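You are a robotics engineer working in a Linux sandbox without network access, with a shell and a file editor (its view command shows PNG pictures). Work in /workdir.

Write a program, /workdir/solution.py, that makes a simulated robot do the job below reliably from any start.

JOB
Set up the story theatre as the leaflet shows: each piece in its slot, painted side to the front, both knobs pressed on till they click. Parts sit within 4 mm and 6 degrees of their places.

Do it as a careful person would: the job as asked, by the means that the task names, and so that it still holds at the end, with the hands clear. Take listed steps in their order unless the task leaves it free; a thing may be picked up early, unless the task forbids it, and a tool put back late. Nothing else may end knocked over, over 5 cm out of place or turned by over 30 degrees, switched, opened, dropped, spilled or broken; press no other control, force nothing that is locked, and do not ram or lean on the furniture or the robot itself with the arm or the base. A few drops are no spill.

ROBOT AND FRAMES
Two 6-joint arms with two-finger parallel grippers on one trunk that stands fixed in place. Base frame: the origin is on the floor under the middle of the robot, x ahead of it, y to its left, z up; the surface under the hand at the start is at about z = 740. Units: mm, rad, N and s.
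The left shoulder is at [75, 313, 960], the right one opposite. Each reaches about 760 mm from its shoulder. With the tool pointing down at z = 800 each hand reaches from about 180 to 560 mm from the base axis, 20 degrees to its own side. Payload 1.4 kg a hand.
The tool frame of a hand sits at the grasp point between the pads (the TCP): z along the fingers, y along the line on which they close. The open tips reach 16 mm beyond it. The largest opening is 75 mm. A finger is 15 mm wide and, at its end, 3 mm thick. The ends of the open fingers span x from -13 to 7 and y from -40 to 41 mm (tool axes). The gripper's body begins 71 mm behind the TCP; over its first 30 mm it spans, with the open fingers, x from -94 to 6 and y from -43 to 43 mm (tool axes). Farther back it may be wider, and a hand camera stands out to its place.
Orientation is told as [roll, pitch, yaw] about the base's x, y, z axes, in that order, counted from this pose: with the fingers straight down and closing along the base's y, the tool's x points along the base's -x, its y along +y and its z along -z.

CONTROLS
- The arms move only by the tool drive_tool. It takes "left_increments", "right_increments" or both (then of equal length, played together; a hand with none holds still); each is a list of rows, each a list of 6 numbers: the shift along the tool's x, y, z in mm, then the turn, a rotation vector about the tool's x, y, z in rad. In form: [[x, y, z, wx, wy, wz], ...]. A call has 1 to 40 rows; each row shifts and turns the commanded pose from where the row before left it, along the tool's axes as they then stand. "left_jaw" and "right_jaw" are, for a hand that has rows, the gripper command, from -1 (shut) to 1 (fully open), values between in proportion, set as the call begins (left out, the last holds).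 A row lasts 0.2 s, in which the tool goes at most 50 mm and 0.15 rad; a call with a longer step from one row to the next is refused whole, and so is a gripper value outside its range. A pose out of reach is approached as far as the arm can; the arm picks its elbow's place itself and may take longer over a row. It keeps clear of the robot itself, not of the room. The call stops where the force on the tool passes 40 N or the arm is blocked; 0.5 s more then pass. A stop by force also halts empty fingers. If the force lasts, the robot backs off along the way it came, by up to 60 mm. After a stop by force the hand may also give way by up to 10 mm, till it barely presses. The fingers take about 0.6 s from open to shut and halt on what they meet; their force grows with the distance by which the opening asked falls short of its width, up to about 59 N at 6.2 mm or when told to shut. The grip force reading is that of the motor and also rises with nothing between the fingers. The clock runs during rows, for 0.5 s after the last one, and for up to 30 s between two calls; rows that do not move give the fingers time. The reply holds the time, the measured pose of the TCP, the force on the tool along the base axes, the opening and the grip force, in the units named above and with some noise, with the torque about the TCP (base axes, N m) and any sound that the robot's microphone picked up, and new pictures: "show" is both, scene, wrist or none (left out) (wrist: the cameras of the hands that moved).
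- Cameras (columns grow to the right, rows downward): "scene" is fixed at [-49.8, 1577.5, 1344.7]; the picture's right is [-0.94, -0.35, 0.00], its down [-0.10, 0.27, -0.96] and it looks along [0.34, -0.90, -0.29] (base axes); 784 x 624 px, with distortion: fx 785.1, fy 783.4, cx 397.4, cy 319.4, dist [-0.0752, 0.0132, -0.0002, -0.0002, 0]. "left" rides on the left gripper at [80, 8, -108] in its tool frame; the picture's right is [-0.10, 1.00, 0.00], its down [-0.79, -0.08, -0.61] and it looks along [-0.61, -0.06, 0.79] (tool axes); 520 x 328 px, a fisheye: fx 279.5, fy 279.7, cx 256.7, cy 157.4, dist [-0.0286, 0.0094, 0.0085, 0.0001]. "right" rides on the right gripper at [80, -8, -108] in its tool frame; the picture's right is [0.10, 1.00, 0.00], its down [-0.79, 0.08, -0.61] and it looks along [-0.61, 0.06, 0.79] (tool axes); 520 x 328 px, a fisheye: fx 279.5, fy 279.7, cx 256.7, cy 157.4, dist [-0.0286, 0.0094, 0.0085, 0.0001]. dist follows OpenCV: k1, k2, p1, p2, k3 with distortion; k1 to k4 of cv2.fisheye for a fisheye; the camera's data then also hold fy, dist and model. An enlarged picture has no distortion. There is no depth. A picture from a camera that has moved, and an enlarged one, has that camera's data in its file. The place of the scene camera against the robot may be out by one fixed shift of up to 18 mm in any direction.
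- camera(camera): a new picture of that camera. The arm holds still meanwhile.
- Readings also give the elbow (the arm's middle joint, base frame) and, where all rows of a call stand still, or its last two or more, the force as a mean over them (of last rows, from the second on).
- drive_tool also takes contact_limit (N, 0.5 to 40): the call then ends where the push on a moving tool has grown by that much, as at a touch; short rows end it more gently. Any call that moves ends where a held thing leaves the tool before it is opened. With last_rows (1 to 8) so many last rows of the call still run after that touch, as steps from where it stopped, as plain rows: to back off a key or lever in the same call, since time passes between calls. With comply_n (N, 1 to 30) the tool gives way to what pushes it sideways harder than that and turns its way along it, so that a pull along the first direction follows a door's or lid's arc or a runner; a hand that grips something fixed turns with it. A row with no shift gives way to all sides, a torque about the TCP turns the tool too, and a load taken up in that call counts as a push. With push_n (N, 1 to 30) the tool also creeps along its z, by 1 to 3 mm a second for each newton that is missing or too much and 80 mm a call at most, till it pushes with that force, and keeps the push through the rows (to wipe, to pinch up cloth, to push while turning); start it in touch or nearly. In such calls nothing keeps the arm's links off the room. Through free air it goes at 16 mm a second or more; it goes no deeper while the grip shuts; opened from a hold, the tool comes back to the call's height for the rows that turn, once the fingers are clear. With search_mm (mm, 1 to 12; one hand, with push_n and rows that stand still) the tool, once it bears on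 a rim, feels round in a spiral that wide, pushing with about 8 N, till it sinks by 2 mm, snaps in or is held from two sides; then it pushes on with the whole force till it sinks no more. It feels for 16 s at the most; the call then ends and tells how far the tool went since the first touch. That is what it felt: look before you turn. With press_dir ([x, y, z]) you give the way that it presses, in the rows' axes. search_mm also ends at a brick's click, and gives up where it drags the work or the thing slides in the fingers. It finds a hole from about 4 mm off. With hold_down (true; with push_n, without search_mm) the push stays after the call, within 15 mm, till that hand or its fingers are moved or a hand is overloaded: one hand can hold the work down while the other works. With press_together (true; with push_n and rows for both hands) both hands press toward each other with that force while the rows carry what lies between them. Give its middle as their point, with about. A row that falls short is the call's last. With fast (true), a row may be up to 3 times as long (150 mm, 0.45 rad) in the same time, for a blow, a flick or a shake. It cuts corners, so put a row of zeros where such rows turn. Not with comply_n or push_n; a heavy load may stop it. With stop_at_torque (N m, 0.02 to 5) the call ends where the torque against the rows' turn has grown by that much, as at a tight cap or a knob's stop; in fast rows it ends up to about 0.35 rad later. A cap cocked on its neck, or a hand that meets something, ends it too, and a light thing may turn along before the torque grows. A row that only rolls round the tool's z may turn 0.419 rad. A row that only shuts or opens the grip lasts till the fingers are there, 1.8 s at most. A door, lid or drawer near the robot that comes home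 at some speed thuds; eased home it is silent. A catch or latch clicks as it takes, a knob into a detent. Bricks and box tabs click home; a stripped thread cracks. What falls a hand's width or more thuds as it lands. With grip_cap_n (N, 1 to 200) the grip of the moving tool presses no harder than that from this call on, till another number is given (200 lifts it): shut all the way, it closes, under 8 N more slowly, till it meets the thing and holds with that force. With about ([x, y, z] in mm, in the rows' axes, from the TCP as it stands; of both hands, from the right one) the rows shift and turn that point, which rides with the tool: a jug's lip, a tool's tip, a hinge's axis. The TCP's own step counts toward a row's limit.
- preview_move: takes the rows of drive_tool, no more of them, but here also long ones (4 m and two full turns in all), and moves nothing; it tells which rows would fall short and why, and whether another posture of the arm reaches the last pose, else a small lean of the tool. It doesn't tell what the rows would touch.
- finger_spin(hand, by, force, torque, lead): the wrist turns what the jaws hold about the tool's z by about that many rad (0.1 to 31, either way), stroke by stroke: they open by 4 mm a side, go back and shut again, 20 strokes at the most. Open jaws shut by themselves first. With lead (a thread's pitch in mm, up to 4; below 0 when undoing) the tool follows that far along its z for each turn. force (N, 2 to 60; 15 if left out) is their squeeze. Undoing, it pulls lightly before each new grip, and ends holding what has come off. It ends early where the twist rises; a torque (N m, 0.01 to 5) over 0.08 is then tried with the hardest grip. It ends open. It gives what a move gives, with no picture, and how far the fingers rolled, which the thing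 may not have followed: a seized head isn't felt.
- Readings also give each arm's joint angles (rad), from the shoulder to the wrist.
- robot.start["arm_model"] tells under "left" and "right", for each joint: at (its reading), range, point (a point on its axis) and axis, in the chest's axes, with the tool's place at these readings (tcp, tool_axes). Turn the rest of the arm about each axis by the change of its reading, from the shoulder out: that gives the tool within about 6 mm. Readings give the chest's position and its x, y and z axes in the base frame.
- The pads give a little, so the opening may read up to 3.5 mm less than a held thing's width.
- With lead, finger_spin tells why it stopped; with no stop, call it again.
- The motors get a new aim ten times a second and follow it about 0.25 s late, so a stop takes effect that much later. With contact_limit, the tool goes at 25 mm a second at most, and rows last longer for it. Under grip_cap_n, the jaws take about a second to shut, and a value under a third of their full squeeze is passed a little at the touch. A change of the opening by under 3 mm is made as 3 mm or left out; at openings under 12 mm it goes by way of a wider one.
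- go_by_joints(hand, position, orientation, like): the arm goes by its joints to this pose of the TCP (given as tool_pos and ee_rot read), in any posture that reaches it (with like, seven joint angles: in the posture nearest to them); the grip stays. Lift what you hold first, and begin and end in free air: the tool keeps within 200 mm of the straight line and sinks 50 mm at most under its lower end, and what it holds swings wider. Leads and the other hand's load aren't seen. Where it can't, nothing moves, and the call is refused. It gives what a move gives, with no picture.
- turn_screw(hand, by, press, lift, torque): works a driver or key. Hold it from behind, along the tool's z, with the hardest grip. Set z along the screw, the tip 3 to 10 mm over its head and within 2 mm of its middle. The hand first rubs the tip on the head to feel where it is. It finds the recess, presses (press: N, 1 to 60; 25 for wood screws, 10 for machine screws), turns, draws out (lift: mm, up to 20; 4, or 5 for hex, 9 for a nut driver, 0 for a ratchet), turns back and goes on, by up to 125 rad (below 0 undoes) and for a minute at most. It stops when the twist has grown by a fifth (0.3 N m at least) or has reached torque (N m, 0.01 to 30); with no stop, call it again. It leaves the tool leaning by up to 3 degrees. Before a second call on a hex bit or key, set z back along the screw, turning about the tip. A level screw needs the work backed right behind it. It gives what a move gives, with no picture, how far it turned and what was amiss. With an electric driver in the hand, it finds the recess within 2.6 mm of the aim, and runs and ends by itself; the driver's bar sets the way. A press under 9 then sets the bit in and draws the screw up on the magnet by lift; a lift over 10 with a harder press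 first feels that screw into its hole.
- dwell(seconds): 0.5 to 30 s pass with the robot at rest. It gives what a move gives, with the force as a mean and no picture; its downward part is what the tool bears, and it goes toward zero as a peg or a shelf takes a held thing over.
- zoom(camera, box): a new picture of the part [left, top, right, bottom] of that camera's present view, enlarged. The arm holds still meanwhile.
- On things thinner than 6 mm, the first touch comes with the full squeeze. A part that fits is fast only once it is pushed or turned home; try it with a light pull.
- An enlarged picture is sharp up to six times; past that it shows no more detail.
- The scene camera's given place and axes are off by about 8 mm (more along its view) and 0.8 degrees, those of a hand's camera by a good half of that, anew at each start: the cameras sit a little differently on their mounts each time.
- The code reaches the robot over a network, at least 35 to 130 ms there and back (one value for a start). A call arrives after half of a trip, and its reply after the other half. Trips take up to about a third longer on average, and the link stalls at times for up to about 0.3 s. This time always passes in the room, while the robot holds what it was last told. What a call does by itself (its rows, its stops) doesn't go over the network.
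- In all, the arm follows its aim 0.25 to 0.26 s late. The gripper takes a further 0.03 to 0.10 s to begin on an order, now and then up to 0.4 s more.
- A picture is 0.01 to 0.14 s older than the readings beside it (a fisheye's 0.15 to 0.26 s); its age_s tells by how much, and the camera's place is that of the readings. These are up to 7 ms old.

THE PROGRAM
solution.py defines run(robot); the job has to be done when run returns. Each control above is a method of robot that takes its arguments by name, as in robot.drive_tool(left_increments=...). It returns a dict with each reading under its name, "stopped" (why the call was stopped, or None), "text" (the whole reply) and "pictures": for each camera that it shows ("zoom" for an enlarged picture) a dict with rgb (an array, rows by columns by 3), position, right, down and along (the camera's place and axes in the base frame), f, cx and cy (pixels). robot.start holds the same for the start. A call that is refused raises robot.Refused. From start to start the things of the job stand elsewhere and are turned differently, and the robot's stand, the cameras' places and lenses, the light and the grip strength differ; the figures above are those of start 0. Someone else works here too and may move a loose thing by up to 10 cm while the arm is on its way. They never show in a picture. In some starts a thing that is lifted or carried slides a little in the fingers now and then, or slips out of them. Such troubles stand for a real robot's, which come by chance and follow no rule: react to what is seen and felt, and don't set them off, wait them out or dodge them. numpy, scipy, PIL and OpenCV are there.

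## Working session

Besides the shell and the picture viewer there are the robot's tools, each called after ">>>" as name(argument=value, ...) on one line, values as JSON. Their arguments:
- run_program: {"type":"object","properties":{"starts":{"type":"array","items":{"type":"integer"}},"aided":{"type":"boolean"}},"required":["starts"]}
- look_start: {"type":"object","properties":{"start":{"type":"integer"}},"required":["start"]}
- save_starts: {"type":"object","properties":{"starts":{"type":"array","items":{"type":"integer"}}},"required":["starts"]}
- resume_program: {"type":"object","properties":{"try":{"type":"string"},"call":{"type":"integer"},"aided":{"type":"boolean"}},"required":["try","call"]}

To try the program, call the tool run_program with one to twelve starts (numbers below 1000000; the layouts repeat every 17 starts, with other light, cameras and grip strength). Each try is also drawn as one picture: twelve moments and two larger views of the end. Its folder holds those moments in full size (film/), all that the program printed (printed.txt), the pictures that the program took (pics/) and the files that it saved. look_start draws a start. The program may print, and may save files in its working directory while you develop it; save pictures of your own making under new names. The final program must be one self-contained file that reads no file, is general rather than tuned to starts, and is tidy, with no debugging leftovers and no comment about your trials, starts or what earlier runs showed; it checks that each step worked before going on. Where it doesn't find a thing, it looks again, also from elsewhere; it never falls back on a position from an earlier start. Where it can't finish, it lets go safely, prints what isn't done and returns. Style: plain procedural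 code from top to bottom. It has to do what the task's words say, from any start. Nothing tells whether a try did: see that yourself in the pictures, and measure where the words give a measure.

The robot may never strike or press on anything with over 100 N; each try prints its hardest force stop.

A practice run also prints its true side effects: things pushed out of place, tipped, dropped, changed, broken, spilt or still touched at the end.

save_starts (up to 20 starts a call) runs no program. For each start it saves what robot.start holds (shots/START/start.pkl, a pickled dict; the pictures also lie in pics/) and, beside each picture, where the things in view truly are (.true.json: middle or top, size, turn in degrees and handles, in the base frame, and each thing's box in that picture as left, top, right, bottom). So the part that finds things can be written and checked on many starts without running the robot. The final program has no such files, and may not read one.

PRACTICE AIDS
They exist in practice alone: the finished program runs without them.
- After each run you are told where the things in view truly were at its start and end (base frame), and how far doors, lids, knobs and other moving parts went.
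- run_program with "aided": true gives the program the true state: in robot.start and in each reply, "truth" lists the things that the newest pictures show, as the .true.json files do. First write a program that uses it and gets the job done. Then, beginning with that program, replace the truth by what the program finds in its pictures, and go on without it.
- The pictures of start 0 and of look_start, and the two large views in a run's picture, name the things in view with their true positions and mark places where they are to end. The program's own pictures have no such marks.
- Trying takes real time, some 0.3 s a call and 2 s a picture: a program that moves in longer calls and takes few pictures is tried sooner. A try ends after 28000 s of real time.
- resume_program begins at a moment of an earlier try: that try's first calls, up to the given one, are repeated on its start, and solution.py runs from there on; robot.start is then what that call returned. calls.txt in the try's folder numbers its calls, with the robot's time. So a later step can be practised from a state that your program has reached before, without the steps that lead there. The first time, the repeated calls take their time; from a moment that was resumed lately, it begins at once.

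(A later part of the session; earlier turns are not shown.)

```bash
cd /workdir && cat src/g_find.py src/i_drag.py
```

```text
# ---------------------------------------------------------------- finding things

COLOURS = {'table': (0.05, 0.14), 'wall': (-0.03, -0.02), 'green': (-0.22, -0.52), 'wood': (0.22, -0.42),
           'cream': (0.06, -0.18), 'blue': (-0.55, 0.55), 'yellow': (0.22, -1.5), 'red': (1.3, -0.3),
           'leaf': (-0.5, -1.2), 'sky': (-0.22, 0.1)}  # log(red / green), log(blue / green)
CELL, CORNER = 4, np.array([100, -760])  # the plan of the table: mm a cell, and its first cell


def colour_classes(view):
    """Each pixel's nearest colour, as its place in COLOURS; -1 where it is too dark to tell."""
    if 'classes' not in view:
        rgb = cv2.GaussianBlur(view['rgb'].astype(np.float32), (0, 0), 0.8) + 8
        chroma = np.log(rgb[..., ::2] / rgb[..., 1:2])
        classes = norm(chroma[:, :, None] - np.float32(list(COLOURS.values()))).argmin(2)
        view['classes'] = np.where((rgb.max(2) < 85) & (norm(chroma) < 0.45), -1, classes)
    return view['classes']


def plan_of(view, height):
    """The colours that the view shows on a level plane, as a mask for each."""
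    cells = CORNER + CELL * np.stack(np.meshgrid(np.arange(180), np.arange(380)), 2)
    uv = pixels(view, np.dstack([cells, np.full(cells.shape[:2], height)]))
    seen = in_picture(view, uv)
    u, v = np.int32(uv * seen[..., None] + 0.5).transpose(2, 0, 1)
    classes = np.where(seen, colour_classes(view)[v, u], -1)
    return {colour: np.float32(classes == i) for i, colour in enumerate(COLOURS)}


def likely_places(view, colour, height, size, count=2):
    """Poses where a rectangle of this colour, with another colour round it, fits the view best."""
    plan = plan_of(view, height)
    evidence = 2 * plan[colour] - sum(plan.values())
    reach = int(norm(size) / 2 / CELL) + 6
    offsets = CELL * np.stack(np.meshgrid(*[np.arange(-reach, reach + 1)] * 2), 2)
    turns, scores = np.arange(0, np.pi, 5 * DEG), []
    for turn in turns:
        beyond = (np.abs(offsets @ pose(rz=turn)[:2, :2]) - np.array(size) / 2).max(2)
        body, ring = np.float32(beyond < 0), np.float32((beyond > 4) & (beyond < 20))
        scores.append(cv2.filter2D(0.6 * evidence + 0.4 * plan[colour], -1, body / body.sum(), borderType=0) +
                      cv2.filter2D(0.5 * plan['table'] - plan[colour], -1, ring / ring.sum(), borderType=0))
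    scores, places = np.array(scores), []
    for _ in range(count):
        k, row, column = np.unravel_index(scores.argmax(), scores.shape)
        if scores[k, row, column] > 0.35:
            places.append(pose(*(CORNER + CELL * np.array([column, row])), height, rz=turns[k]))
        scores[:, max(row - 10, 0):row + 11, max(column - 10, 0):column + 11] = -1
    return places


def find_carrier(view, name):
    """Seek the stage, the board or the tray anywhere in this view."""
    model, at, trials = MODELS[name], AT[name], []
    colour = {'stage': 'green', 'board': 'wood', 'tray': 'cream'}[name]
    for T in likely_places(view, colour, CARRIERS[name], (model['high'] - model['low'])[:2], 1):
        for turn in np.arange(0, 2 * np.pi, np.pi if name == 'stage' else np.pi / 2):
            x, P = STATE['x'].copy(), STATE['P'].copy()
            x[at] = *T[:2, 3], yaw_of(T) + turn
            P[at], P[:, at] = 0, 0
            P[at, at] = np.diag([500, 500, 2.0]) ** 2
            trials.append(trial_fit(view, name, group(name), [], x, P, slack(8, 8, 8, 2.5, 2.5, 3)))
    share, x, P = max(trials, key=lambda trial: trial[0], default=(0, None, None))
    note('find', view, name, [round(t[0], 2) for t in trials])
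    if share > 0.55:
        STATE.update(x=x, P=P)
        STATE['found'].add(name)
    refresh(view)
    return share > 0.55


def visible(view, points, scene):
    """Which points the view's camera has in sight."""
    eye = view['T'][:3, 3]
    nearer = points + 2 * (eye - points) / norm(eye - points)[:, None]
    return in_picture(view, pixels(view, points), 15) & ~hidden(eye, nearer, scene)


def viewpoint(hand, points, distance, toward=(0, 0, 1), keep_off=(), seed=0):
    """A tool pose from which this hand's camera sees the points, if it can be from that side and distance."""
    random, middle, now = np.random.default_rng(seed), points.mean(0), true_joints(hand)
    lens, toward, poses, options = STATE['lens'][hand], np.array(toward) / norm(toward), [where(hand)], []
    for way in toward + random.normal(0, 0.6, (2500, 3)):
        sight_line = pose(rx=random.uniform(-0.25, 0.25), ry=-random.uniform(0.17, 0.42))
        T = pose(ry=math.atan2(norm(way[:2]), way[2]), rz=math.atan2(way[1], way[0])) @ \
            pose(z=distance * random.uniform(0.95, 1.5) ** 2, rz=random.uniform(-np.pi, np.pi)) @ DOWN @ sight_line.T
        poses.append(shifted(T @ pose(*-lens['seat'][:3, 3]), middle))
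    for T in poses:
        q, margin = posture(hand, T)
        way = apply(T, lens['seat'][:3, 3]) - middle
        aside = 1 - (T[:3, :3] @ lens['seat'][:3, 2]) @ -way / norm(way)
        if margin > 0.1 and way[2] > 0.25 * norm(way) and abs(T[1, 3]) < 600:
            options.append((way @ toward / norm(way) - 0.7 * abs(math.log(norm(way) / distance)) - aside -
                            0.06 * norm(q - now) + 0.08 * (T is poses[0]), q, T))
    boxes = boxes_of(things(riders(hand)) + robot_parts(OTHER[hand]) + list(keep_off) + [(ROOM, np.eye(4))])
    scene, best = things() + robot_parts(OTHER[hand]), []
    for score, q, T in sorted(options, key=lambda option: -option[0]):
        if len(best) < 25 and clearance(arm_points(hand, q, load=group(hand)), boxes) > 30:
            seen = visible(dict(lens, T=T @ lens['seat']), points, scene + arm_parts(hand, q, read_gap(hand))[1:4])
            best.append((score + 1.5 * seen.mean(), T))
    if not best:
        raise Trouble(f'no place for the {hand} camera')
    return max(best, key=lambda option: option[0])[1]


def lookouts(hand):
    """Tool poses high over the table that differ in every joint."""
    s = SIDE[hand]
    return [pose(x, s * y, 1010, s * roll * DEG, -tilt * DEG, s * yaw * DEG) @ DOWN for x, y, roll, tilt, yaw in (
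        (300, 330, 0, 15, 0), (330, 170, 0, 10, -50), (340, 260, -15, 0, 55), (290, 400, 0, -5, -10),
        (380, 120, -10, 20, -20), (390, 420, 0, 20, 10))]


def find_table_edge(view):
    """The line x = a + b y along the table's near edge, if this view shows enough of it."""
    plan = plan_of(view, TABLE)
    table = cv2.erode(plan['table'], np.ones((3, 3), np.uint8))
    rows = np.flatnonzero(table.any(1))
    first = table[rows].argmax(1)
    y, x = CORNER[1] + CELL * rows, CORNER[0] + CELL * (first - 2)
    keep = (np.abs(y) < 400) & (x < 420) & (plan['wood'][rows, np.maximum(first - 5, 0)] > 0)
    if keep.sum() > 40:
        slope, offset = theilslopes(x[keep], y[keep], method='joint')[:2]
        STATE['edge'] = offset, slope


def inside_table(points):
    """How far the points lie behind the table's near edge."""
    return points[..., 0] - STATE['edge'][0] - STATE['edge'][1] * points[..., 1]


def support_at(xy):
    """The carrier or the table under a point, and the height of its top."""
    for name in STATE['found']:
        if (np.abs(apply(inv(where(name)), (*xy, 0))[:2]) < MODELS[name]['high'][:2]).all():
            return name, CARRIERS[name]
    return 'table', TABLE


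def find_loose(view, name):
    """Seek the arch or a knob, standing anywhere in this view; of several knobs, take the nearest free one."""
    refresh(view)
    if name == 'arch':
        guesses = likely_places(view, 'blue', 762, (270, 30), 1)
    else:
        stats, middles = cv2.connectedComponentsWithStats(np.uint8(plan_of(view, 757)['yellow']))[2:]
        guesses = [pose(*(CORNER + CELL * middle), 757) for stat, middle in zip(stats[1:], middles[1:]) if 8 < stat[4] < 90]
    others, found = things([name]), []
    for guess in guesses:
        parent, guess[2, 3] = support_at(guess[:2, 3])
        T, share, _ = fit([view], group(name), guess, slack(8, 8, 0.7, 0.3, 0.3, 3), others)
        note('loose', view, name, share, T[:3, 3])
        taken = any(gap_between(T, where(knob))[0] < 15 for knob in KNOBS if knob != name and knob in STATE['on'])
        if share > 0.6 and not taken:
            found.append((share if name == 'arch' else T[1, 3] * (1 if name == KNOBS[0] else -1), parent, T))
    if found:
        put(name, *max(found, key=lambda option: option[0])[1:])
    return bool(found)


def sight_carriers(view):
    return [name for name in sorted(STATE['found']) if sight(view, name)]


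def seek(name):
    """Look over the table, from one place after another, till the thing is found."""
    hands = sorted(SIDE, key=lambda hand: (bool(riders(hand)), (hand == 'left') != (name == 'board')))
    for index, hand in itertools.product((0, 4, 3, 5, 1, 2), hands):
        make_room(hand, [lookouts(hand)[index]])
        travel(hand, lookouts(hand)[index], 30)
        view = look(hand)
        for carrier in STATE['found'] - {name}:
            if not sight(view, carrier):
                find_carrier(view, carrier)
        if find_carrier(view, name) if name in CARRIERS else find_loose(view, name):
            return
    raise Trouble(f'the {name} is nowhere to be seen')


def survey():
    """Find everything, and learn the arms' errors by seeing the carriers from several postures."""
    for name, (_, _, _, x, y) in SLOTS.items():
        STATE['on'][name] = ('board', pose(x, y))
    STATE['on'].update(zip(PILLARS, [('tray', pose(x, 70, 14)) for x in (-5, 75)]))
    for hand in SIDE:
        sight_fingers(look(hand))
    for hand, own in (('left', 'board'), ('right', 'tray')):
        for T in lookouts(hand)[:4]:
            travel(hand, T, 30)
            view = look(hand)
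            for name in (own, 'stage'):
                if name not in STATE['found'] or not sight(view, name):
                    find_carrier(view, name)
        find_table_edge(view)
    for name in ('arch', *KNOBS):
        find_loose(view, name)
    for name in (*CARRIERS, 'arch', *KNOBS):
        if name not in STATE['found'] and name not in STATE['on']:
            seek(name)
    note(STATE['edge'], {n: dg(untwist(where(n)))[[0, 1, 5]].round() for n in (*CARRIERS, 'arch', *KNOBS)})


# ---------------------------------------------------------------- sliding the stage and the board

# wood that can be pinched between a slot and another slot or the rim: x, y of its middle, its width, the slot's length
HANDLES = {'stage': [(x, 41, 29.6, 30) for x in (-68, -2, 66)] + [(x, 52.1, 51.8, 30) for x in (-68, -2, 66)] +
                    [(x, 71.1, 13.8, 50) for x in (-55, 0, 55)] + [(x, -49.1, 57.8, 20) for x in (-47, 0, 47)] +
                    [(x, -69.1, 17.8, 18) for x in (-96, 96)],
           'board': [(x, -134.6, 30.8, 20) for x in (-75, 0, 75)] + [(0, -80, 61.6, 20)]}
SWEEP = np.array([1, 1, 160])  # mm for x, y and yaw


def flat_pose(name, point):
    return pose(point[0], point[1], CARRIERS[name], rz=point[2])


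def pinches(name):
    """Ways to pinch a carrier: worth, the tool in the carrier's frame, the wood's width and the fingers' depth."""
    outline = np.concatenate([np.linspace(a, b, 50) for a, b in (
        ((7, 0, -4), (7, 0, 16)), ((7, 0, 16), (-7, 0, 16)), ((-7, 0, 16), (-25, 0, -4)))])
    for (x, y, width, length), tilt, turn in itertools.product(HANDLES[name], range(-42, 13, 9), (0, np.pi)):
        R = pose(ry=tilt * DEG, rz=turn) @ DOWN
        along, _, height = apply(R, outline).T
        depths = [d for d in np.arange(4, 10) if np.ptp(along[height < height.min() + d]) < length - 3.5]
        if depths:
            sunk = along[height < height.min() + depths[-1]]
            G = shifted(R, (x - (sunk.min() + sunk.max()) / 2, y, -height.min() - depths[-1]))
            yield depths[-1] / 9 - abs(tilt + 15) / 60 - math.hypot(x, y) / 200, G, width, depths[-1]


def room_for(name, without=()):
    """A function that tells how much room the carrier has at (x, y, yaw)."""
    own = group(name)
    others = things([name, *riders(name), *without])
    own_points, own_boxes, points, boxes = points_of(own), boxes_of(own), points_of(others), boxes_of(others)
    corners = np.c_[rectangle(*2 * MODELS[name]['high'][:2]), np.zeros(4)]
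    farthest = max(apply(where(name), corners)[:, 0].max() + 12, STATE.get('far', 650))

    def room(point):
        T = flat_pose(name, point)
        return min(clearance(apply(T, own_points), boxes), clearance(apply(inv(T), points), own_boxes),
                   inside_table(T[:3, 3]) - 55, farthest - apply(T, corners)[:, 0].max(), apply(T, corners)[:, 0].min() - 150)
    return room


def slide_way(name, goal):
    """Close-set points (x, y, yaw) along which the carrier can slide to the goal; None if there are none."""
    start, random = STATE['x'][AT[name]].copy(), np.random.default_rng(0)
    goal = np.r_[goal[:2], start[2] + wrap(goal[2] - start[2])]

    def scatter(effort):
        shares = random.uniform(-0.2, 1.2, (250, 2))[:, [0, 0, 1]]
        return start + (goal - start) * shares + random.normal(0, 18 * effort, (250, 3)) / SWEEP

    way = shortest_way(start, goal, scatter, room_for(name), SWEEP, 8)
    return way and [start] + [point for a, b in zip([start] + way, way)
                              for point in np.linspace(a, b, int(norm((b - a) * SWEEP) / 10) + 2)[1:]]


def choose_pinch(name, way):
    """The hand and pinch that take the carrier farthest along the way, and how many of its points that is."""
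    boxes, options = boxes_of(things([name]) + [(ROOM, np.eye(4))]), []
    around = boxes_of(things([name, *riders(name)]) + [(ROOM, np.eye(4))])
    for (worth, G, width, depth), hand in itertools.product(pinches(name), SIDE):
        q, margin = posture(hand, shifted(where(name) @ G, (0, 0, 22)))
        if margin > 0.06:
            margins = itertools.takewhile(lambda m: m > 0.08, (posture(hand, flat_pose(name, p) @ G)[1] for p in way))
            count = len(list(margins))
            options.append((count + 3 * worth + 4 * min(margin, 0.3), count, hand, G, width, depth))
    for _, count, hand, G, width, depth in sorted(options, key=lambda option: -option[0]):
        points = [arm_points(hand, posture(hand, flat_pose(name, p) @ G)[0], width + 5) for p in way[:count:2]]
        if count > 1 and clearance(points[0], boxes) > 3 and min(clearance(p, around) for p in points) > 3:
            return hand, G, width, depth, count
    raise Trouble(f'no hand can pinch the {name}')


def pinch_and_slide(name, way):
    hand, G, width, depth, count = choose_pinch(name, way)
    note('pinch', hand, dg(untwist(G @ DOWN)), width, depth, count, len(way))

    def above(height):
        return shifted(where(name) @ G, (0, 0, depth + height))

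    make_room(hand, [flat_pose(name, point) @ G for point in way[:count]] + [above(20)])
    travel(hand, above(18), 6, width + 4.5)
    for height in (5, 2.5):
        if not sight(look(hand), name):
            seek(name)
            return
        slide(hand, above(height), 5)
    settle(hand, above(2.5), 1.2, 3)
    note('over', de(above(2.5), where(hand)))
    slide(hand, above(-depth), 2, contact_limit=8)
    disturb(name, 1)
    sight(look(hand), name)
    off = where(hand)[2, 3] - above(-depth)[2, 3]
    note('in', de(above(-depth), where(hand)), STATE['reply']['stopped'])
    if depth - off > 2.5:
        set_jaw(hand, 0)
        note('pinched', read_gap(hand))
        if abs(read_gap(hand) - width + 1) < 3:
            G = inv(where(name)) @ where(hand)
            reply = drive(hand, [to_read(hand, shifted(flat_pose(name, p) @ G, (0, 0, 1))) for p in way[1:count]])
            T = where(hand) @ inv(G)
            note('slid', de(flat_pose(name, way[count - 1]), T), forces(hand), reply['stopped'])
            STATE['x'][AT[name]] = *T[:2, 3], yaw_of(T)
            disturb(name, 4)
        set_jaw(hand, width + 4.5)
    slide(hand, shifted(where(hand), (0, 0, 28)), 4)
    if not sight(look(hand), name):
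        seek(name)
    note('now', STATE['x'][AT[name]] * (1, 1, 57.3), way[-1] * (1, 1, 57.3))


def slide_carrier(name, goal, within=14):
    for _ in range(8):
        away = STATE['x'][AT[name]] - goal
        if norm(np.r_[away[:2], wrap(away[2])] * SWEEP) < within:
            return
        way = slide_way(name, goal)
        if way is None:
            raise Trouble(f'the {name} has no room to slide')
        pinch_and_slide(name, way)
    raise Trouble(f'the {name} does not slide to its place')


def working_place():
    """Where the stage is handiest: facing the robot near the table's edge, between the board and the tray."""
    room, options = room_for('stage', ['arch'] * (STATE['on']['arch'][0] == 'table')), []
    for y, back, yaw in itertools.product(range(-200, 201, 8), range(0, 161, 20), range(-20, 21, 5)):
        x = max(STATE['edge'][0] + STATE['edge'][1] * y + 92, 330) + back
        options.append((abs(y - 10) / 150 + back / 60 + abs(yaw) / 20, np.array([x, y, (yaw - 90) * DEG])))
    best = np.inf, None
    for cost, point in sorted(options, key=lambda option: option[0]):
        spare = room(point) if cost < best[0] else 0
        if spare > 6 and cost + max(28 - spare, 0) / 20 < best[0]:
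            best = cost + max(28 - spare, 0) / 20, point
    if best[1] is None:
        raise Trouble('there is no room for the stage')
    return best[1]


def set_arch_aside():
    """Lay the arch in the tray."""
    boxes, options = boxes_of(things(['arch', 'tray']) + [(dict(solids=MODELS['tray']['solids'][:5]), where('tray'))]), []
    for x, y, yaw in itertools.product(range(-110, 111, 10), range(-120, 121, 10), range(0, 180, 15)):
        T = where('tray') @ pose(x, y, 0, rz=yaw * DEG)
        if abs(x) + 135 * abs(math.cos(yaw * DEG)) < 125 and abs(y) + 135 * abs(math.sin(yaw * DEG)) < 145:
            options.append((min(clearance(apply(T, MODELS['arch']['points']), boxes), 30), T))
    for _, T in sorted(options, key=lambda option: -option[0])[:5]:
        for hand in ('right', 'left'):
            worth, G, goal = choose_grasp(hand, 'arch', T)
            if G is not None:
                take(hand, 'arch', G)
                return set_down(hand, 'arch', goal)
    raise Trouble('the arch cannot be laid aside')


def bring_stage():
    goal = working_place()
    note('working place', goal * (1, 1, 57.3))
    if STATE['on']['arch'][0] == 'table' and (room_for('stage')(goal) < 8 or slide_way('stage', goal) is None):
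        set_arch_aside()
    slide_carrier('stage', goal)
```

```bash
cd /workdir && cat src/h_job.py tmp_run.py devhead.py dev.py lay.py b.sh; ls runs; python3 lay.py
```

```text
# ---------------------------------------------------------------- taking and letting go

# where the pads go (x, z), the thickness there, and in how many turns about z the part looks the same
GRIPS = {'hare': (2, 16, 8, 1), 'duck': (0, 15, 8, 1), 'sheep': (1, 19, 8, 1), 'barn': (0, 30, 8, 1),
         'gate': (0, 22, 8, 1), 'tree': (0, 56, 8, 1), 'backdrop': (0, 75, 8, 1),
         'left curtain': (2, 70, 8, 1), 'right curtain': (-2, 70, 8, 1), 'arch': (0, 26, 12, 2),
         **dict.fromkeys(PILLARS, (0, 90, 22, 4)), **dict.fromkeys(KNOBS, (0, 11, 21, 12))}
PADS = pose(2, 0, -10)  # the tool, seen from the middle of its pads
SPARE = 16  # how much wider than a part the fingers open


def seat_of(name):
    """Where a part belongs, in the stage's frame."""
    if name in SLOTS:
        return pose(*SLOTS[name][:2])
    x = {'left': -122, 'right': 122, 'arch': 0}[name.split()[0]]
    return pose(x, -56, 0 if name in PILLARS else SHOULDER + 16 * (name in KNOBS))


def goal_of(name):
    """Where a part belongs; of its look-alike turns, the one that is nearest to how it is now."""
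    goal, step = where('stage') @ seat_of(name), 2 * np.pi / GRIPS[name][3]
    return goal @ pose(rz=step * round(yaw_of(inv(goal) @ where(name)) / step))


def misfit(name):
    return untwist(inv(goal_of(name)) @ where(name))


def backed_off(name, G):
    """The tool pose, in the part's frame, where the fingers are just clear of the part."""
    points = apply(inv(G), MODELS[name]['points'])
    between = points[(points[:, 0] < 20) & (points[:, 0] > points[:, 2] - 45)]
    return G @ pose(z=between[:, 2].min() - 26)


def pose_worth(hand, name, T, G, boxes):
    """How well the hand reaches the part at T with grasp G; below 0 if it doesn't."""
    poses = [T @ G, shifted(T @ G, (0, 0, 35)), T @ backed_off(name, G)]
    q, margin = posture(hand, poses[0])
    margin = min([margin] + [posture(hand, P)[1] + 0.03 for P in poses[1:] if margin > 0.06])
    if margin < 0.06:
        return -1
    room = clearance(arm_points(hand, q, GRIPS[name][2] + SPARE), boxes)
    return min(margin, 0.35) + min(room, 8) / 80 if room > 2.5 else -1


def choose_grasp(hand, name, goal):
    """The best grasp for carrying a part to a goal: its worth, the tool in the part's frame, the part's last pose."""
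    x, z, _, turns = GRIPS[name]
    boxes, own = boxes_of(things([name]) + [(ROOM, np.eye(4))]), boxes_of(group(name))
    angles, options = np.arange(max(turns, 2)) * 2 * np.pi / max(turns, 2), []
    for tilt, up in itertools.product(range(-48, 25, 6), (0, 12, 24) if z > 50 else (0,)):
        grasps = [pose(x, 0, z + up, ry=tilt * DEG, rz=angle) @ DOWN @ PADS for angle in angles]
        fits = [clearance(points_of([(PALM, G), (CAMERA, G)]), own) > 8 for G in grasps]
        first, last = ([pose_worth(hand, name, T, G, boxes) if good else -1 for G, good in zip(grasps, fits)]
                       for T in (where(name), goal))
        for i, j in itertools.product(range(len(angles)), repeat=2):
            if min(first[i], last[j]) > 0 and (i == j or turns > 1):
                worth = 1 + 0.5 * first[i] + last[j] - abs(tilt + 12) / (100 if name in KNOBS else 250) - up / 250
                options.append((worth - 0.01 * abs(wrap(angles[j] - angles[i])), grasps[i],
                                goal @ pose(rz=angles[j] - angles[i]), tilt, up, first[i], last[j]))
    best = max(options, key=lambda option: option[0], default=(0, None, None))
    note('grasp', hand, name, best[0], np.array(best[3:]))
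    return best[:3]


def check_part(hand, name):
    """Look whether a part is still where it was; if not, find it again and give up this approach."""
    parent, view = STATE['on'][name][0], look(hand)
    if parent == 'table':
        sight_carriers(view)
    elif not sight(view, parent):
        seek(parent)
        raise Trouble(f'the {parent} was not where it had been')
    loose = name == 'arch' or name in KNOBS
    if not sight_thing([view], name, slack(3, 3, 0.5, 0.3, 0.3, 1.5) if loose else slack(0.5, 0.3, 0.3, 0.3, 0.3, 0.5), 0.4):
        del STATE['on'][name]
        seek(name)
        raise Trouble(f'the {name} was not where it had been')


def take(hand, name, G):
    """Grip a part and lift it off what it stands in."""
    parent, thickness, near = STATE['on'][name][0], GRIPS[name][2], backed_off(name, G)
    make_room(hand, [where(name) @ G, where(name) @ near])
    travel(hand, where(name) @ near, 6, thickness + SPARE)
    check_part(hand, name)
    settle(hand, where(name) @ near, 3, 2)
    if slide(hand, where(name) @ G @ pose(z=-2), 8)['stopped']:
        slide(hand, where(name) @ near)
        raise Trouble(f'the fingers met something on the way to the {name}')
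    check_part(hand, name)
    settle(hand, where(name) @ G, 1.6, 3)
    note('at grasp', de(where(name) @ G, where(hand)))
    held = inv(where(hand)) @ where(name)
    set_jaw(hand, 0)
    note('shut', read_gap(hand), de(where(name) @ G, where(hand)))
    if not thickness - 4 < read_gap(hand) < thickness + 2:
        set_jaw(hand, thickness + SPARE)
        slide(hand, where(name) @ near)
        raise Trouble(f'the grip on the {name} is wrong')
    off = untwist(inv(where(name) @ G) @ where(hand))
    put(name, hand, where(hand) @ inv(G @ twist(off * (1, 0, 1, 0, 1, 0))))
    slide(hand, shifted(where(hand), (0, 0, 30)), 3)
    note('lifted', forces(hand), read_gap(hand), STATE['reply']['stopped'])
    if parent in CARRIERS:
        disturb(parent, 1)
    check_grip(hand, name)


def check_grip(hand, name):
    if read_gap(hand) < GRIPS[name][2] - 5:
        raise Trouble(f'the {name} has slipped out')


def let_go(hand, name, parent):
    """Open the fingers and draw them back."""
    put(name, parent, where(name))
    G = inv(where(name)) @ where(hand)
    set_jaw(hand, GRIPS[name][2] + SPARE - 2)
    note('opened', de(where(name) @ G, where(hand)))
    settle(hand, where(name) @ G, 3, 1)
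    slide(hand, where(name) @ backed_off(name, G), 6)
    if parent in CARRIERS:
        disturb(parent, 1)


def tool_for(name, T):
    """The tool pose that brings the held part to T."""
    return T @ inv(STATE['on'][name][1])


def set_down(hand, name, T):
    """Stand the held part on the table or on a carrier."""
    parent = support_at(T[:2, 3])[0]
    make_room(hand, [tool_for(name, T)])
    travel(hand, tool_for(name, shifted(T, (0, 0, 30))), 5)
    check_grip(hand, name)
    sight_carriers(look(hand))
    slide(hand, tool_for(name, shifted(T, (0, 0, 4))), 5)
    press(hand, 2, rest=10)
    let_go(hand, name, parent)
    put(name, parent, pose(*where(name)[:2, 3], T[2, 3], rz=yaw_of(where(name))))
    check_part(hand, name)


# ---------------------------------------------------------------- fitting a part into its place

def watch(hand, name, goal):
    """Bring the other hand's camera to where it sees the held part and its place from the side."""
    low = MODELS[name]['low'] * (1, 1, 1)
    marks = [(x, -4, z) for x in (low[0] * 0.6, -low[0] * 0.6) for z in (0, 8, 14, 20, 28)]
    lower = arm_parts(hand, posture(hand, tool_for(name, goal))[0], read_gap(hand))
    toward = where('stage')[:3, :3] @ (0.5 * SIDE[hand], -1, 0.7)
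    travel(OTHER[hand], viewpoint(OTHER[hand], apply(goal, marks), 230, toward, lower), 30)


def measure(hand, name, slid=2.0):
    """See the stage and the held part from both hands."""
    check_grip(hand, name)
    corners = np.array(list(itertools.product(*zip(MODELS[name]['low'] - 25, MODELS[name]['high'] + 25))))
    around = np.r_[apply(where(name), corners), apply(where('stage') @ pose(*seat_of(name)[:2, 3]), corners * (1, 1, 0))]
    views = [look(hand), look(OTHER[hand], around)]
    views = [view for view in views if sight(view, 'stage')]
    if not views:
        seek('stage')
        raise Trouble('the stage was not where it had been')
    G = inv(STATE['on'][name][1])
    about_pads = adjoint(G @ inv(PADS))
    for size in (slid, 3 * slid):
        if sight_thing(views, name, about_pads @ slack(size, 0.4, size, 0.8, 1.5 * size, 0.8) @ about_pads.T, 0.6):
            break
    else:
        raise Trouble(f'the {name} is not seen in the fingers')
    note('measured', name, dg(misfit(name)))


def leaning(name, goal, corner, lean, dip, inset_x, inset_y, height):
    """The part's pose with one corner of its tab lowest, at this height over a point within the slot's corner."""
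    half = np.array([7, 7] if name in PILLARS else [SLOTS[name][2] / 2, 4])
    tip = np.r_[half * corner, -TAB]
    return goal @ pose(*(half - (inset_x, inset_y)) * corner, height, -corner[1] * lean, corner[0] * dip) @ pose(*-tip)


def insert_tab(hand, name, attempt):
    """Set a corner of the tab into the slot, slide it against the slot's end and then its side, and stand it up."""
    goal, load = goal_of(name), group(hand)
    dip = max(math.atan(4.2 / (14 if name in PILLARS else SLOTS[name][2])), 1.5 * DEG)
    boxes, options = obstacles(hand, ['stage']), []
    for corner, size in itertools.product(itertools.product((1, -1), repeat=2), (1, 0.7, 0.45)):
        angles = (14 if name in PILLARS else 18) * DEG * size, dip * max(size, 0.7)
        q, margin = posture(hand, tool_for(name, leaning(name, goal, corner, *angles, -4, -4, 0)))
        room = clearance(arm_points(hand, q, load=load), boxes)
        if margin > 0.05 and room > 6:
            options.append((size + min(margin, 0.3) + min(room, 25) / 60, corner, angles))
    if not options:
        raise Trouble(f'no room to tilt the {name}')
    _, corner, (lean, dip) = sorted(options, key=lambda option: -option[0])[attempt // 2 % len(options)]

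    def tool(*key):
        return tool_for(name, leaning(name, goal_of(name), corner, *key))

    slide(hand, tool(lean, dip, 3.5, 3.5, 9), 8)
    sight(look(hand), 'stage')
    slide(hand, tool(lean, dip, 3.5, 3.5, 3), 4)
    settle(hand, tool(lean, dip, 3.5, 3.5, 3), 1.2, 2)
    note('corner', corner, lean / DEG, de(leaning(name, goal_of(name), corner, lean, dip, 3.5, 3.5, 3), where(name)))
    give = (9 + 2 * attempt) * (norm(apply(STATE['on'][name][1], (0, 0, -TAB)) - (-44, 0, -166)) / 200) ** 2
    keys = [(lean, dip, 3.5, 3.5), (lean, dip, 3.5, 3.5), (lean, dip, -give, 3.5), (lean, 0, -give, 3.5),
            (lean, 0, -give / 3, -give), (0, 0, 0, -give / 2), (0, 0, 0, 0)]
    for a, b, rows in zip(np.array(keys), np.array(keys[1:]), (8, 8, 8, 8, 12, 4)):
        moves = [inv(tool(*a, 0)) @ tool(*(a + (b - a) * i / rows), 0) for i in range(1, rows + 1)]
        reply = press(hand, 1.5, moves, 1)
        tip = np.r_[np.array([7, 7] if name in PILLARS else [SLOTS[name][2] / 2, 4]) * corner, -TAB]
        note(' key', (apply(inv(goal_of(name)) @ where(name), tip) - tip - (0, 0, 12)) * (-corner[0], -corner[1], 1), dg(misfit(name))[3:], forces(hand), reply['stopped'])
    disturb('stage', 3)


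def press_home(hand, name, force):
    """Push a part down in its place, upright and rocking a little."""
    now, upright = where(hand), shifted(goal_of(name), (0, 0, misfit(name)[2]))
    moves = [inv(now) @ blend(now, tool_for(name, upright), i / 3) for i in (1, 2, 3)]
    moves += [inv(now) @ tool_for(name, upright @ pose(3 * math.sin(t), 3 * math.sin(2 * t)))
              for t in np.linspace(0, 2 * np.pi, 13)[1:]]
    reply = press(hand, force, moves, 3)
    note('pressed', dg(misfit(name)), forces(hand), reply['stopped'])
    disturb('stage', 1.5)


def fit_tab(hand, name):
    for attempt in range(8):
        height = misfit(name)[2]
        if height > TAB - 4:
            if height < TAB + 4:
                slide(hand, shifted(where(hand), (0, 0, 8)), 4)
            insert_tab(hand, name, attempt)
        if misfit(name)[2] < TAB - 3:
            press_home(hand, name, 6 + 2 * attempt)
        measure(hand, name)
        if norm(misfit(name)[:3]) < 1.5:
            return
    raise Trouble(f'the {name} does not go into its slot')


def install(name):
    options = [(*choose_grasp(hand, name, where('stage') @ seat_of(name)), hand) for hand in SIDE]
    worth, G, goal, hand = max(options, key=lambda option: option[0])
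    if G is None:
        raise Trouble(f'the {name} is out of reach')
    take(hand, name, G)
    above = shifted(goal, (0, 0, 30))
    make_room(hand, [tool_for(name, goal), tool_for(name, above)])
    travel(hand, tool_for(name, above), 6)
    watch(hand, name, goal)
    measure(hand, name)
    checkpoint('above ' + name)
    fit_tab(hand, name)
    let_go(hand, name, 'stage')
    view = look(hand)
    sight(view, 'stage', [name])
    sight_thing([view], name, slack(1, 1, 1, 1, 1, 1))
    note('placed', name, dg(misfit(name)))
    put(name, 'stage', goal_of(name))
def body(robot):
    start_belief(robot);survey();checkpoint('survey')
    bring_stage();checkpoint('stage')
    for name in list(SLOTS)[:2]: install(name);checkpoint(name)
def run(robot): dev_run(robot,body)


import glob, pickle, time, copy, traceback
np.set_printoptions(precision=2,suppress=True,linewidth=200)
FAKE=[0];REC=[];SAVE=[0]
def dg(v): return np.r_[v[:3],np.degrees(v[3:])]
def de(A,B): return dg(untwist(inv(A)@B))
def overlay(view,parts,scale=2):
    im=cv2.resize(view['rgb'][:,:,::-1],None,fx=scale,fy=scale,interpolation=cv2.INTER_CUBIC)
    for u in (pixels(view,seen_edges(view,parts,np.eye(4),[],3000)[:,:3])+.5)*scale-.5:
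        cv2.circle(im,(int(round(u[0])),int(round(u[1]))),0,(255,0,255),-1)
    return im
def note(*a):
    print(f'[{len(REC)}]',*[np.round(x,2) if isinstance(x,float) else (x['hand'][0]+('z' if 'model' not in x else '')) if isinstance(x,dict) and 'hand' in x else x for x in a])
class Recorder:
    def __init__(s,r): s.r=r;s.start=r.start;s.Refused=r.Refused
    def __getattr__(s,n):
        def f(**k):
            r=getattr(s.r,n)(**k)
            REC.append((n,k,{a:(b if a!='pictures' else {c:{x:y for x,y in p.items() if x!='rgb'} for c,p in b.items()}) for a,b in r.items()}))
            return r
        return f
def dev_run(robot,body):
    t=time.time()
    try: body(Recorder(robot))
    except Exception: print(traceback.format_exc()[-1500:])
    print('calls',len(REC),'sim',STATE['reply']['time'],'real',round(time.time()-t),'cpu',round(time.process_time()))
    if not FAKE[0]: pickle.dump((robot.start,REC),open('rec.pkl','wb'))
def checkpoint(tag):
    note('checkpoint',tag)
    if not FAKE[0]: pickle.dump({k:v for k,v in STATE.items() if k not in('robot',)},open(f'state_{len(REC)}.pkl','wb'))
def forces(h,r=None):
    r=r or STATE['reply'];return np.array(r.get(h+'_mean force',r[h+'_ft_force']))
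def resume(robot,d,n):
    STATE.update(pickle.load(open(glob.glob(f'/workdir/runs/{d}*/state_{n}.pkl')[0],'rb')));STATE['robot']=robot
    if 'left_tool_pos' in robot.start: STATE['reply']=robot.start
    call('dwell',seconds=.5)
import glob,pickle,json,time
for _f in sorted(glob.glob('/workdir/src/*.py')): exec(compile(open(_f).read(),_f,'exec'))
np.set_printoptions(precision=2,suppress=True,linewidth=200)
def note(*a): print(a[0],*[np.round(x,2) if isinstance(x,float) else x for x in a[2:]])
def draw(view,parts,scene=(),scale=2,img=None,col=(255,0,255),most=3000):
    im=cv2.resize(view['rgb'][:,:,::-1],None,fx=scale,fy=scale,interpolation=cv2.INTER_CUBIC) if img is None else img
    rows=seen_edges(view,parts,np.eye(4),scene,most)
    for u in (pixels(view,rows[:,:3])+.5)*scale-.5:
        cv2.circle(im,(int(round(u[0])),int(round(u[1]))),0 if scale<2 else 1,col,-1)
    return im
def tile(ims,n,w=None):
    if w: ims=[cv2.resize(i,(w,int(i.shape[0]*w/i.shape[1])),interpolation=cv2.INTER_AREA) for i in ims]
    H=max(i.shape[0] for i in ims);W=max(i.shape[1] for i in ims)
    ims=[np.pad(i,((0,H-i.shape[0]),(0,W-i.shape[1]),(0,0))) for i in ims]
    ims+=[np.zeros_like(ims[0])]*(-len(ims)%n)
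    return np.vstack([np.hstack(ims[i:i+n]) for i in range(0,len(ims),n)])
def dg(v): return np.r_[v[:3],np.degrees(v[3:])]
def loadpic(path):
    p=json.load(open(path[:-4]+'.json'));p['rgb']=cv2.imread(path)[:,:,::-1].copy();return make_view(p)
class Replay:
    """Gives the recorded replies of a run, in order."""
    class Refused(Exception): pass
    def __init__(s,d,at=0):
        s.start,s.rec=pickle.load(open(d+'/rec.pkl','rb'));s.i=at;s.d=d
        fs=[f for f in sorted(glob.glob(d+'/pics/*.png'),key=lambda f:int(f.split('/')[-1].split('_')[0])) if not f.split('/')[-1].startswith('000_')]
        s.file={};k=len(fs)-sum(len(r[2].get('pictures',{})) for r in s.rec)
        for i,r in enumerate(s.rec):
            for c in r[2].get('pictures',{}): s.file[i,c]=fs[k];k+=1
    def get(s,i):
        r=dict(s.rec[i][2]);r['pictures']={c:dict(p,rgb=cv2.imread(s.file[i,c])[:,:,::-1].copy()) for c,p in r.get('pictures',{}).items()};return r
    def __getattr__(s,n):
        def f(**k):
            assert s.rec[s.i][0]==n,(s.i,n,s.rec[s.i][0]);s.i+=1;return s.get(s.i-1)
        return f
def load_state(d,n):
    STATE.clear();STATE.update(pickle.load(open(f'{d}/state_{n}.pkl','rb')));STATE['robot']=Replay(d,n)
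def pic(d,*calls,w=None,n=3,out='v/a.png'):
    R=Replay(d);cv2.imwrite(out,tile([p['rgb'][:,:,::-1] for i in calls for p in R.get(i-1)['pictures'].values()],n,w))
import pickle,numpy as np,json
def things(i):
    th={}
    for c in ['scene','left','right']:
        for t in json.load(open(f'/workdir/shots/{i}/pics/000_{c}.true.json'))['things']:
            th[(t['name'],tuple(t['centre']))]=t
    return list(th.values())
def R2(a): a=np.radians(a); return np.array([[np.cos(a),-np.sin(a)],[np.sin(a),np.cos(a)]])
if __name__=='__main__':
    rel={}
    for i in range(17):
        T=things(i); g=lambda n:[t for t in T if t['name']==n]
        b=g('scenery board'); tr=g('theatre tray')
        if b:
            for t in T:
                if t['size'][1]==8: rel.setdefault(t['name'],[]).append(R2(-b[0]['yaw'])@(np.array(t['centre'][:2])-b[0]['centre'][:2]))
        if tr:
            for t in g('stage pillar'):
                p=R2(-tr[0]['yaw'])@(np.array(t['centre'][:2])-tr[0]['centre'][:2]); rel.setdefault('pillar%d'%(p[0]>40),[]).append(p)
        f=lambda n:' '.join('(%d,%d,%d)'%(t['centre'][0],t['centre'][1],t['yaw']) for t in g(n))
        print(i,'stage',f('theatre stage'),'back',f('meadow backdrop'),'arch',f('stage arch'),'pil',f('stage pillar'),'knob',f('round knob'))
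    for k,v in rel.items(): print(k,np.mean(v,0).round(1),np.std(v,0).round(1))
    from scipy.spatial.transform import Rotation as Ro
    for i in (0,5):
      s=pickle.load(open(f'shots/{i}/start.pkl','rb'))
      for h in ('left','right'):
        m=s['arm_model'][h]; P=np.array(m['point']);A=np.array(m['axis']);tcp=np.array(m['tcp']);X=np.array(m['tool_axes'])
        ref=[0,0,0,np.pi/2,np.pi/2,np.pi/2,0]
        for j in range(7):
            if j==2: continue
            R=Ro.from_rotvec(A[j]/np.linalg.norm(A[j])*(ref[j]-m['at'][j])).as_matrix()
            P[j+1:]=(P[j+1:]-P[j])@R.T+P[j];A[j+1:]=A[j+1:]@R.T;tcp=R@(tcp-P[j])+P[j];X=X@R.T
        print(h,P.round(1).tolist(),A.round(2).tolist(),tcp.round(1),X.round(3).tolist())
cat src/*.py devhead.py tmp_run.py > solution.py && python -c "exec(open('solution.py').read())"
002_start1
003_start1
004_start1
005_start12
006_start9
007_start16
008_start16
009_start16
010_start16
011_start16
012_start16
013_start8
0 stage (587,11,-81) back (589,326,-98) arch (389,-20,-118) pil (594,-327,-93) (590,-407,-93) knob (467,-246,58) (450,-399,-93)
1 stage (358,-138,0) back (466,228,-84) arch (361,-342,-10) pil (418,-427,-100) (404,-506,-100) knob (280,-404,-100) (256,-443,-52)
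2 stage (533,52,-84) back (580,434,-73) arch (284,-197,88) pil (563,-261,-91) (562,-341,-91) knob (423,-260,-91) (416,-317,25)
3 stage (318,9,-173) back (474,366,-100) arch (347,-188,0) pil (417,-264,-90) (416,-344,-90) knob (277,-262,-90) (276,-342,-90)
4 stage (466,-43,-161) back (631,296,-74) arch (447,-199,180) pil (577,-358,-89) (579,-438,-89) knob (438,-361,-89) (439,-441,-89)
5 stage (466,6,136) back (546,336,-88) arch (460,-268,6) pil (537,-335,-84) (545,-415,-84) knob (382,-318,130) (389,-375,-37)
6 stage (375,-52,32) back (577,261,-93) arch (376,-324,18) pil (465,-374,-72) (490,-450,-72) knob (332,-417,-72) (357,-493,-72)
7 stage (409,51,171) back (532,403,-76) arch (450,-167,6) pil (527,-234,-84) (535,-314,-84) knob (387,-248,-84) (387,-288,126)
8 stage (570,-38,179) back (605,243,-97) arch (388,-40,91) pil (550,-324,-89) (551,-404,-89) knob (410,-325,-89) (425,-410,40)
9 stage (531,152,179) back (552,453,-87) arch (311,96,-93) pil (544,-222,-80) (558,-301,-80) knob (401,-212,-44) (421,-326,-80)
10 stage (380,89,34) back (515,420,-105) arch (411,-134,0) pil (481,-209,-90) (481,-289,-90) knob (333,-178,28) (341,-289,-90)
11 stage (546,81,-8) back (635,364,-84) arch (550,-130,-14) pil (599,-220,-104) (580,-297,-104) knob (464,-186,-104) (444,-264,-104)
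12 stage (480,-55,98) back (630,279,-84) arch (532,-301,5) pil (608,-370,-85) (614,-449,-85) knob (468,-381,-85) (472,-437,-108)
13 stage (373,-110,36) back (508,230,-95) arch (384,-376,-6) pil (446,-457,-96) (439,-537,-96) knob (302,-329,176) (299,-523,-96)
14 stage (425,-5,-26) back (573,276,-100) arch (483,-235,-9) pil (541,-320,-99) (529,-399,-99) knob (402,-299,-99) (375,-361,140)
15 stage (540,50,89) back (589,391,-93) arch (503,-218,-3) pil (569,-297,-93) (564,-377,-93) knob (429,-289,-93) (438,-380,-104)
16 stage (356,142,90) back (560,466,-81) arch (484,-140,8) pil (563,-205,-82) (573,-284,-82) knob (424,-224,-82) (435,-303,-82)
pillar0 [-4.6 69.9] [0.6 0.4]
pillar1 [75.3 69.7] [0.5 0.3]
toy sheep [ -76.7 -115.3] [0.6 0.4]
toy duck [   1.5 -115.4] [0.7 0.2]
toy hare [  76.2 -115. ] [0.6 0.4]
apple tree [-85.  -45.3] [0.4 0.3]
meadow gate [  0.  -45.2] [0.5 0.2]
toy barn [ 85.1 -45. ] [0.4 0.8]
meadow backdrop [ -0.  114.9] [0.5 0.3]
left stage curtain [-50.   34.8] [0.5 0.3]
right stage curtain [50. 35.] [0.2 0.5]
left [[60.0, 300.0, -40.9], [80.0, 300.0, 0.0], [80.0, 300.0, 0.0], [80.0, 300.0, 264.0], [325.0, 299.9, 324.0], [364.4, 300.0, 250.0], [325.0, 300.0, 214.7]] [[0.0, 0.0, -1.0], [0.0, 1.0, 0.0], [0.0, 0.0, 0.0], [0.0, 1.0, -0.0], [0.0, 1.0, -0.0], [1.0, -0.0, 0.0], [-0.0, -0.0, 1.0]] [281.  300.   83.7] [[-1.0, -0.0, -0.0], [-0.0, 1.0, 0.0], [0.0, 0.0, -1.0]]
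right [[60.0, -300.0, -40.9], [80.0, -299.9, 0.0], [80.0, -299.9, 0.0], [80.0, -300.0, 264.0], [325.0, -300.0, 324.0], [364.4, -300.0, 250.0], [325.0, -300.0, 214.7]] [[0.0, 0.0, 1.0], [0.0, 1.0, 0.0], [0.0, 0.0, 0.0], [0.0, 1.0, 0.0], [0.0, 1.0, 0.0], [-1.0, -0.0, -0.0], [0.0, -0.0, -1.0]] [ 281.  -300.    83.7] [[-1.0, -0.0, 0.0], [-0.0, 1.0, -0.0], [0.0, -0.0, -1.0]]
left [[60.0, 300.0, -40.9], [80.0, 300.0, 0.0], [80.0, 300.0, 0.0], [80.0, 300.0, 264.0], [325.0, 300.0, 324.0], [364.5, 300.0, 250.0], [325.0, 300.0, 214.7]] [[0.0, 0.0, -1.0], [-0.0, 1.0, 0.0], [0.0, 0.0, 0.0], [-0.0, 1.0, 0.0], [-0.0, 1.0, 0.0], [1.0, 0.0, -0.0], [0.0, -0.0, 1.0]] [281.  300.   83.7] [[-1.0, 0.0, 0.0], [-0.0, 1.0, 0.0], [-0.0, 0.0, -1.0]]
right [[60.0, -300.0, -40.9], [80.0, -300.0, -0.0], [80.0, -300.0, -0.0], [80.0, -300.0, 264.0], [325.0, -300.0, 324.0], [364.5, -300.0, 250.0], [325.0, -300.0, 214.7]] [[0.0, 0.0, 1.0], [-0.0, 1.0, 0.0], [0.0, 0.0, 0.0], [-0.0, 1.0, 0.0], [-0.0, 1.0, 0.0], [-1.0, -0.0, 0.0], [-0.0, -0.0, -1.0]] [ 281.  -300.    83.7] [[-1.0, -0.0, 0.0], [-0.0, 1.0, -0.0], [-0.0, -0.0, -1.0]]
```

```bash
cd /workdir && ls runs/013_start8 runs/013_start8/film && cat runs/013_start8/printed.txt | tail -40; cat shots/8/pics/000_scene.true.json | head -c 3000
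```

```text
runs/013_start8:
calls.txt
film
film.png
pics
printed.txt
rec.pkl
solution.py
state_18.pkl

runs/013_start8/film:
00_0s.png
01_8s.png
02_14s.png
03_22s.png
04_33s.png
05_43s.png
06_49s.png
07_56s.png
08_63s.png
09_70s.png
10_75s.png
11_75s.png
[18] loose r left knob 0.92 [ 428.01 -406.84  746.04]
[18] loose r left knob 0.88 [ 411.75 -320.95  746.05]
[18] loose r right knob 0.92 [ 428.01 -406.84  746.04]
[18] loose r right knob 0.89 [ 411.75 -320.97  746.05]
[18] (np.float64(292.0), np.float64(0.0)) {'stage': array([ 569.,  -31., -180.]), 'board': array([486., 264., -96.]), 'tray': array([ 482., -325.,  -88.]), 'arch': array([386., -35.,  92.]), 'left knob': array([ 412., -321.,   -0.]), 'right knob': array([ 428., -407.,   -0.])}
[18] checkpoint survey
[18] working place [384.   -24.   -90.01]
[18] grasp right arch 1.68 [-12.     0.     0.45   0.45]
[21] sight r board 0.95
[21] sight r stage 1.0
[21] sight r tray 0.0
[21] thing arch 0.89 [ 2.44 -1.73  0.01  0.   -0.05  0.21]
[24] sight r board 0.98
[24] sight r stage 1.0
[24] sight r tray 0.0
[24] thing arch 0.76 [-0.02  0.13  0.1   0.03  0.03 -0.04]
[25] at grasp [-0.78  0.15  0.16 -0.18 -0.22  0.01]
[26] shut 11.4 [-1.92 -0.89  0.68 -0.04 -0.28  0.12]
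[27] lifted [ 0.91 -0.01 -4.78] 11.4 None
[31] sight r board 1.0
[31] sight r stage 0.96
[31] sight r tray 0.67
[34] opened [-0.45  0.9  -0.64 -0.14  0.   -0.11]
[36] sight r tray 0.75
[36] thing arch 0.86 [ 0.42 -0.05 -0.02 -0.1   0.03  0.01]
Traceback (most recent call last):
  File "solution.py", line 1576, in dev_run
    try: body(Recorder(robot))
         ~~~~^^^^^^^^^^^^^^^^^
  File "solution.py", line 1591, in body
    bring_stage();checkpoint('stage')
    ~~~~~~~~~~~^^
  File "solution.py", line 1551, in bring_stage
    slide_carrier('stage', goal)
    ~~~~~~~~~~~~~^^^^^^^^^^^^^^^
  File "solution.py", line 1509, in slide_carrier
    raise Trouble(f'the {name} has no room to slide')
<run_path>.Trouble: the stage has no room to slide

calls 36 sim 75.0 real 67 cpu 7
{"time_s": 0.0, "things": [{"name": "theatre stage", "centre": [570.0, -38.0, 751.0], "size": [280.0, 156.0, 22.0], "yaw": 179.0, "tilt": 0, "foot_top_z": [740.0, 762.0], "box": [367, 311, 571, 401]}, {"name": "toy sheep", "centre": [385.0, 347.0, 767.0], "size": [38.0, 8.0, 46.0], "yaw": -97.0, "tilt": 0, "foot_top_z": [744.0, 789.0], "box": [253, 279, 264, 302]}, {"name": "toy duck", "centre": [376.0, 269.0, 766.0], "size": [37.0, 8.0, 44.0], "yaw": -97.0, "tilt": 0, "foot_top_z": [744.0, 788.0], "box": [267, 295, 277, 315]}, {"name": "toy hare", "centre": [367.0, 195.0, 773.0], "size": [36.0, 8.0, 59.0], "yaw": -97.0, "tilt": 0, "foot_top_z": [744.0, 803.0], "box": [279, 299, 291, 331]}, {"name": "apple tree", "centre": [456.0, 346.0, 797.0], "size": [56.0, 8.0, 107.0], "yaw": -97.0, "tilt": 0, "foot_top_z": [744.0, 851.0], "box": [285, 243, 299, 294]}, {"name": "meadow gate", "centre": [446.0, 262.0, 774.0], "size": [44.0, 8.0, 60.0], "yaw": -97.0, "tilt": 0, "foot_top_z": [744.0, 804.0], "box": [302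, 276, 316, 310]}, {"name": "toy barn", "centre": [436.0, 178.0, 788.0], "size": [56.0, 8.0, 88.0], "yaw": -97.0, "tilt": 0, "foot_top_z": [744.0, 832.0], "box": [317, 279, 335, 328]}, {"name": "meadow backdrop", "centre": [605.0, 243.0, 812.0], "size": [220.0, 8.0, 137.0], "yaw": -97.0, "tilt": 0, "foot_top_z": [744.0, 881.0], "box": [367, 233, 419, 311]}, {"name": "left stage curtain", "centre": [531.0, 302.0, 810.0], "size": [38.0, 8.0, 132.0], "yaw": -97.0, "tilt": 0, "foot_top_z": [744.0, 876.0], "box": [333, 240, 343, 292]}, {"name": "right stage curtain", "centre": [519.0, 203.0, 810.0], "size": [38.0, 8.0, 132.0], "yaw": -97.0, "tilt": 0, "foot_top_z": [744.0, 876.0], "box": [353, 241, 367, 311]}, {"name": "stage arch", "centre": [388.0, -40.0, 760.0], "size": [270.0, 22.0, 40.0], "yaw": 91.0, "tilt": 0, "foot_top_z": [740.0, 780.0], "box": [317, 344, 438, 434]}, {"name": "stage pillar", "centre": [550.0, -324.0, 829.0], "size": [22.0, 22.0, 162.0], "yaw": -89.0, "tilt": 0, "foot_top_z": [748.0, 910.0], "box": [600, 314, 643, 439]}, {"name": "stage pillar", "centre": [551.0, -404.0, 829.0], "size": [22.0, 22.0, 162.0], "yaw": -89.0, "tilt": 0, "foot_top_z": [748.0, 910.0], "box": [659, 339, 709, 472]}, {"name": "round knob", "centre": [410.0, -325.0, 757.0], "size": [21.0, 20.0, 22.0], "yaw": -89.0, "tilt": 0, "foot_top_z": [746.0, 768.0], "box": [521, 464, 541, 488]}, {"name": "round knob", "centre": [425.0, -410.0, 757.0], "size": [21.0, 20.0, 22.0], "yaw": 40.0, "tilt": 0, "foot_top_z": [746.0, 768.0], "box": [591, 501, 615, 527]}, {"name": "theatre tray", "centre": [480.0, -330.0, 750.0], "size": [270.0, 310.0, 20.0], "yaw": -89.0, "tilt": 0, "foot_top_z": [740.0, 760.0], "box": [397, 377, 762, 607]}]}
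```

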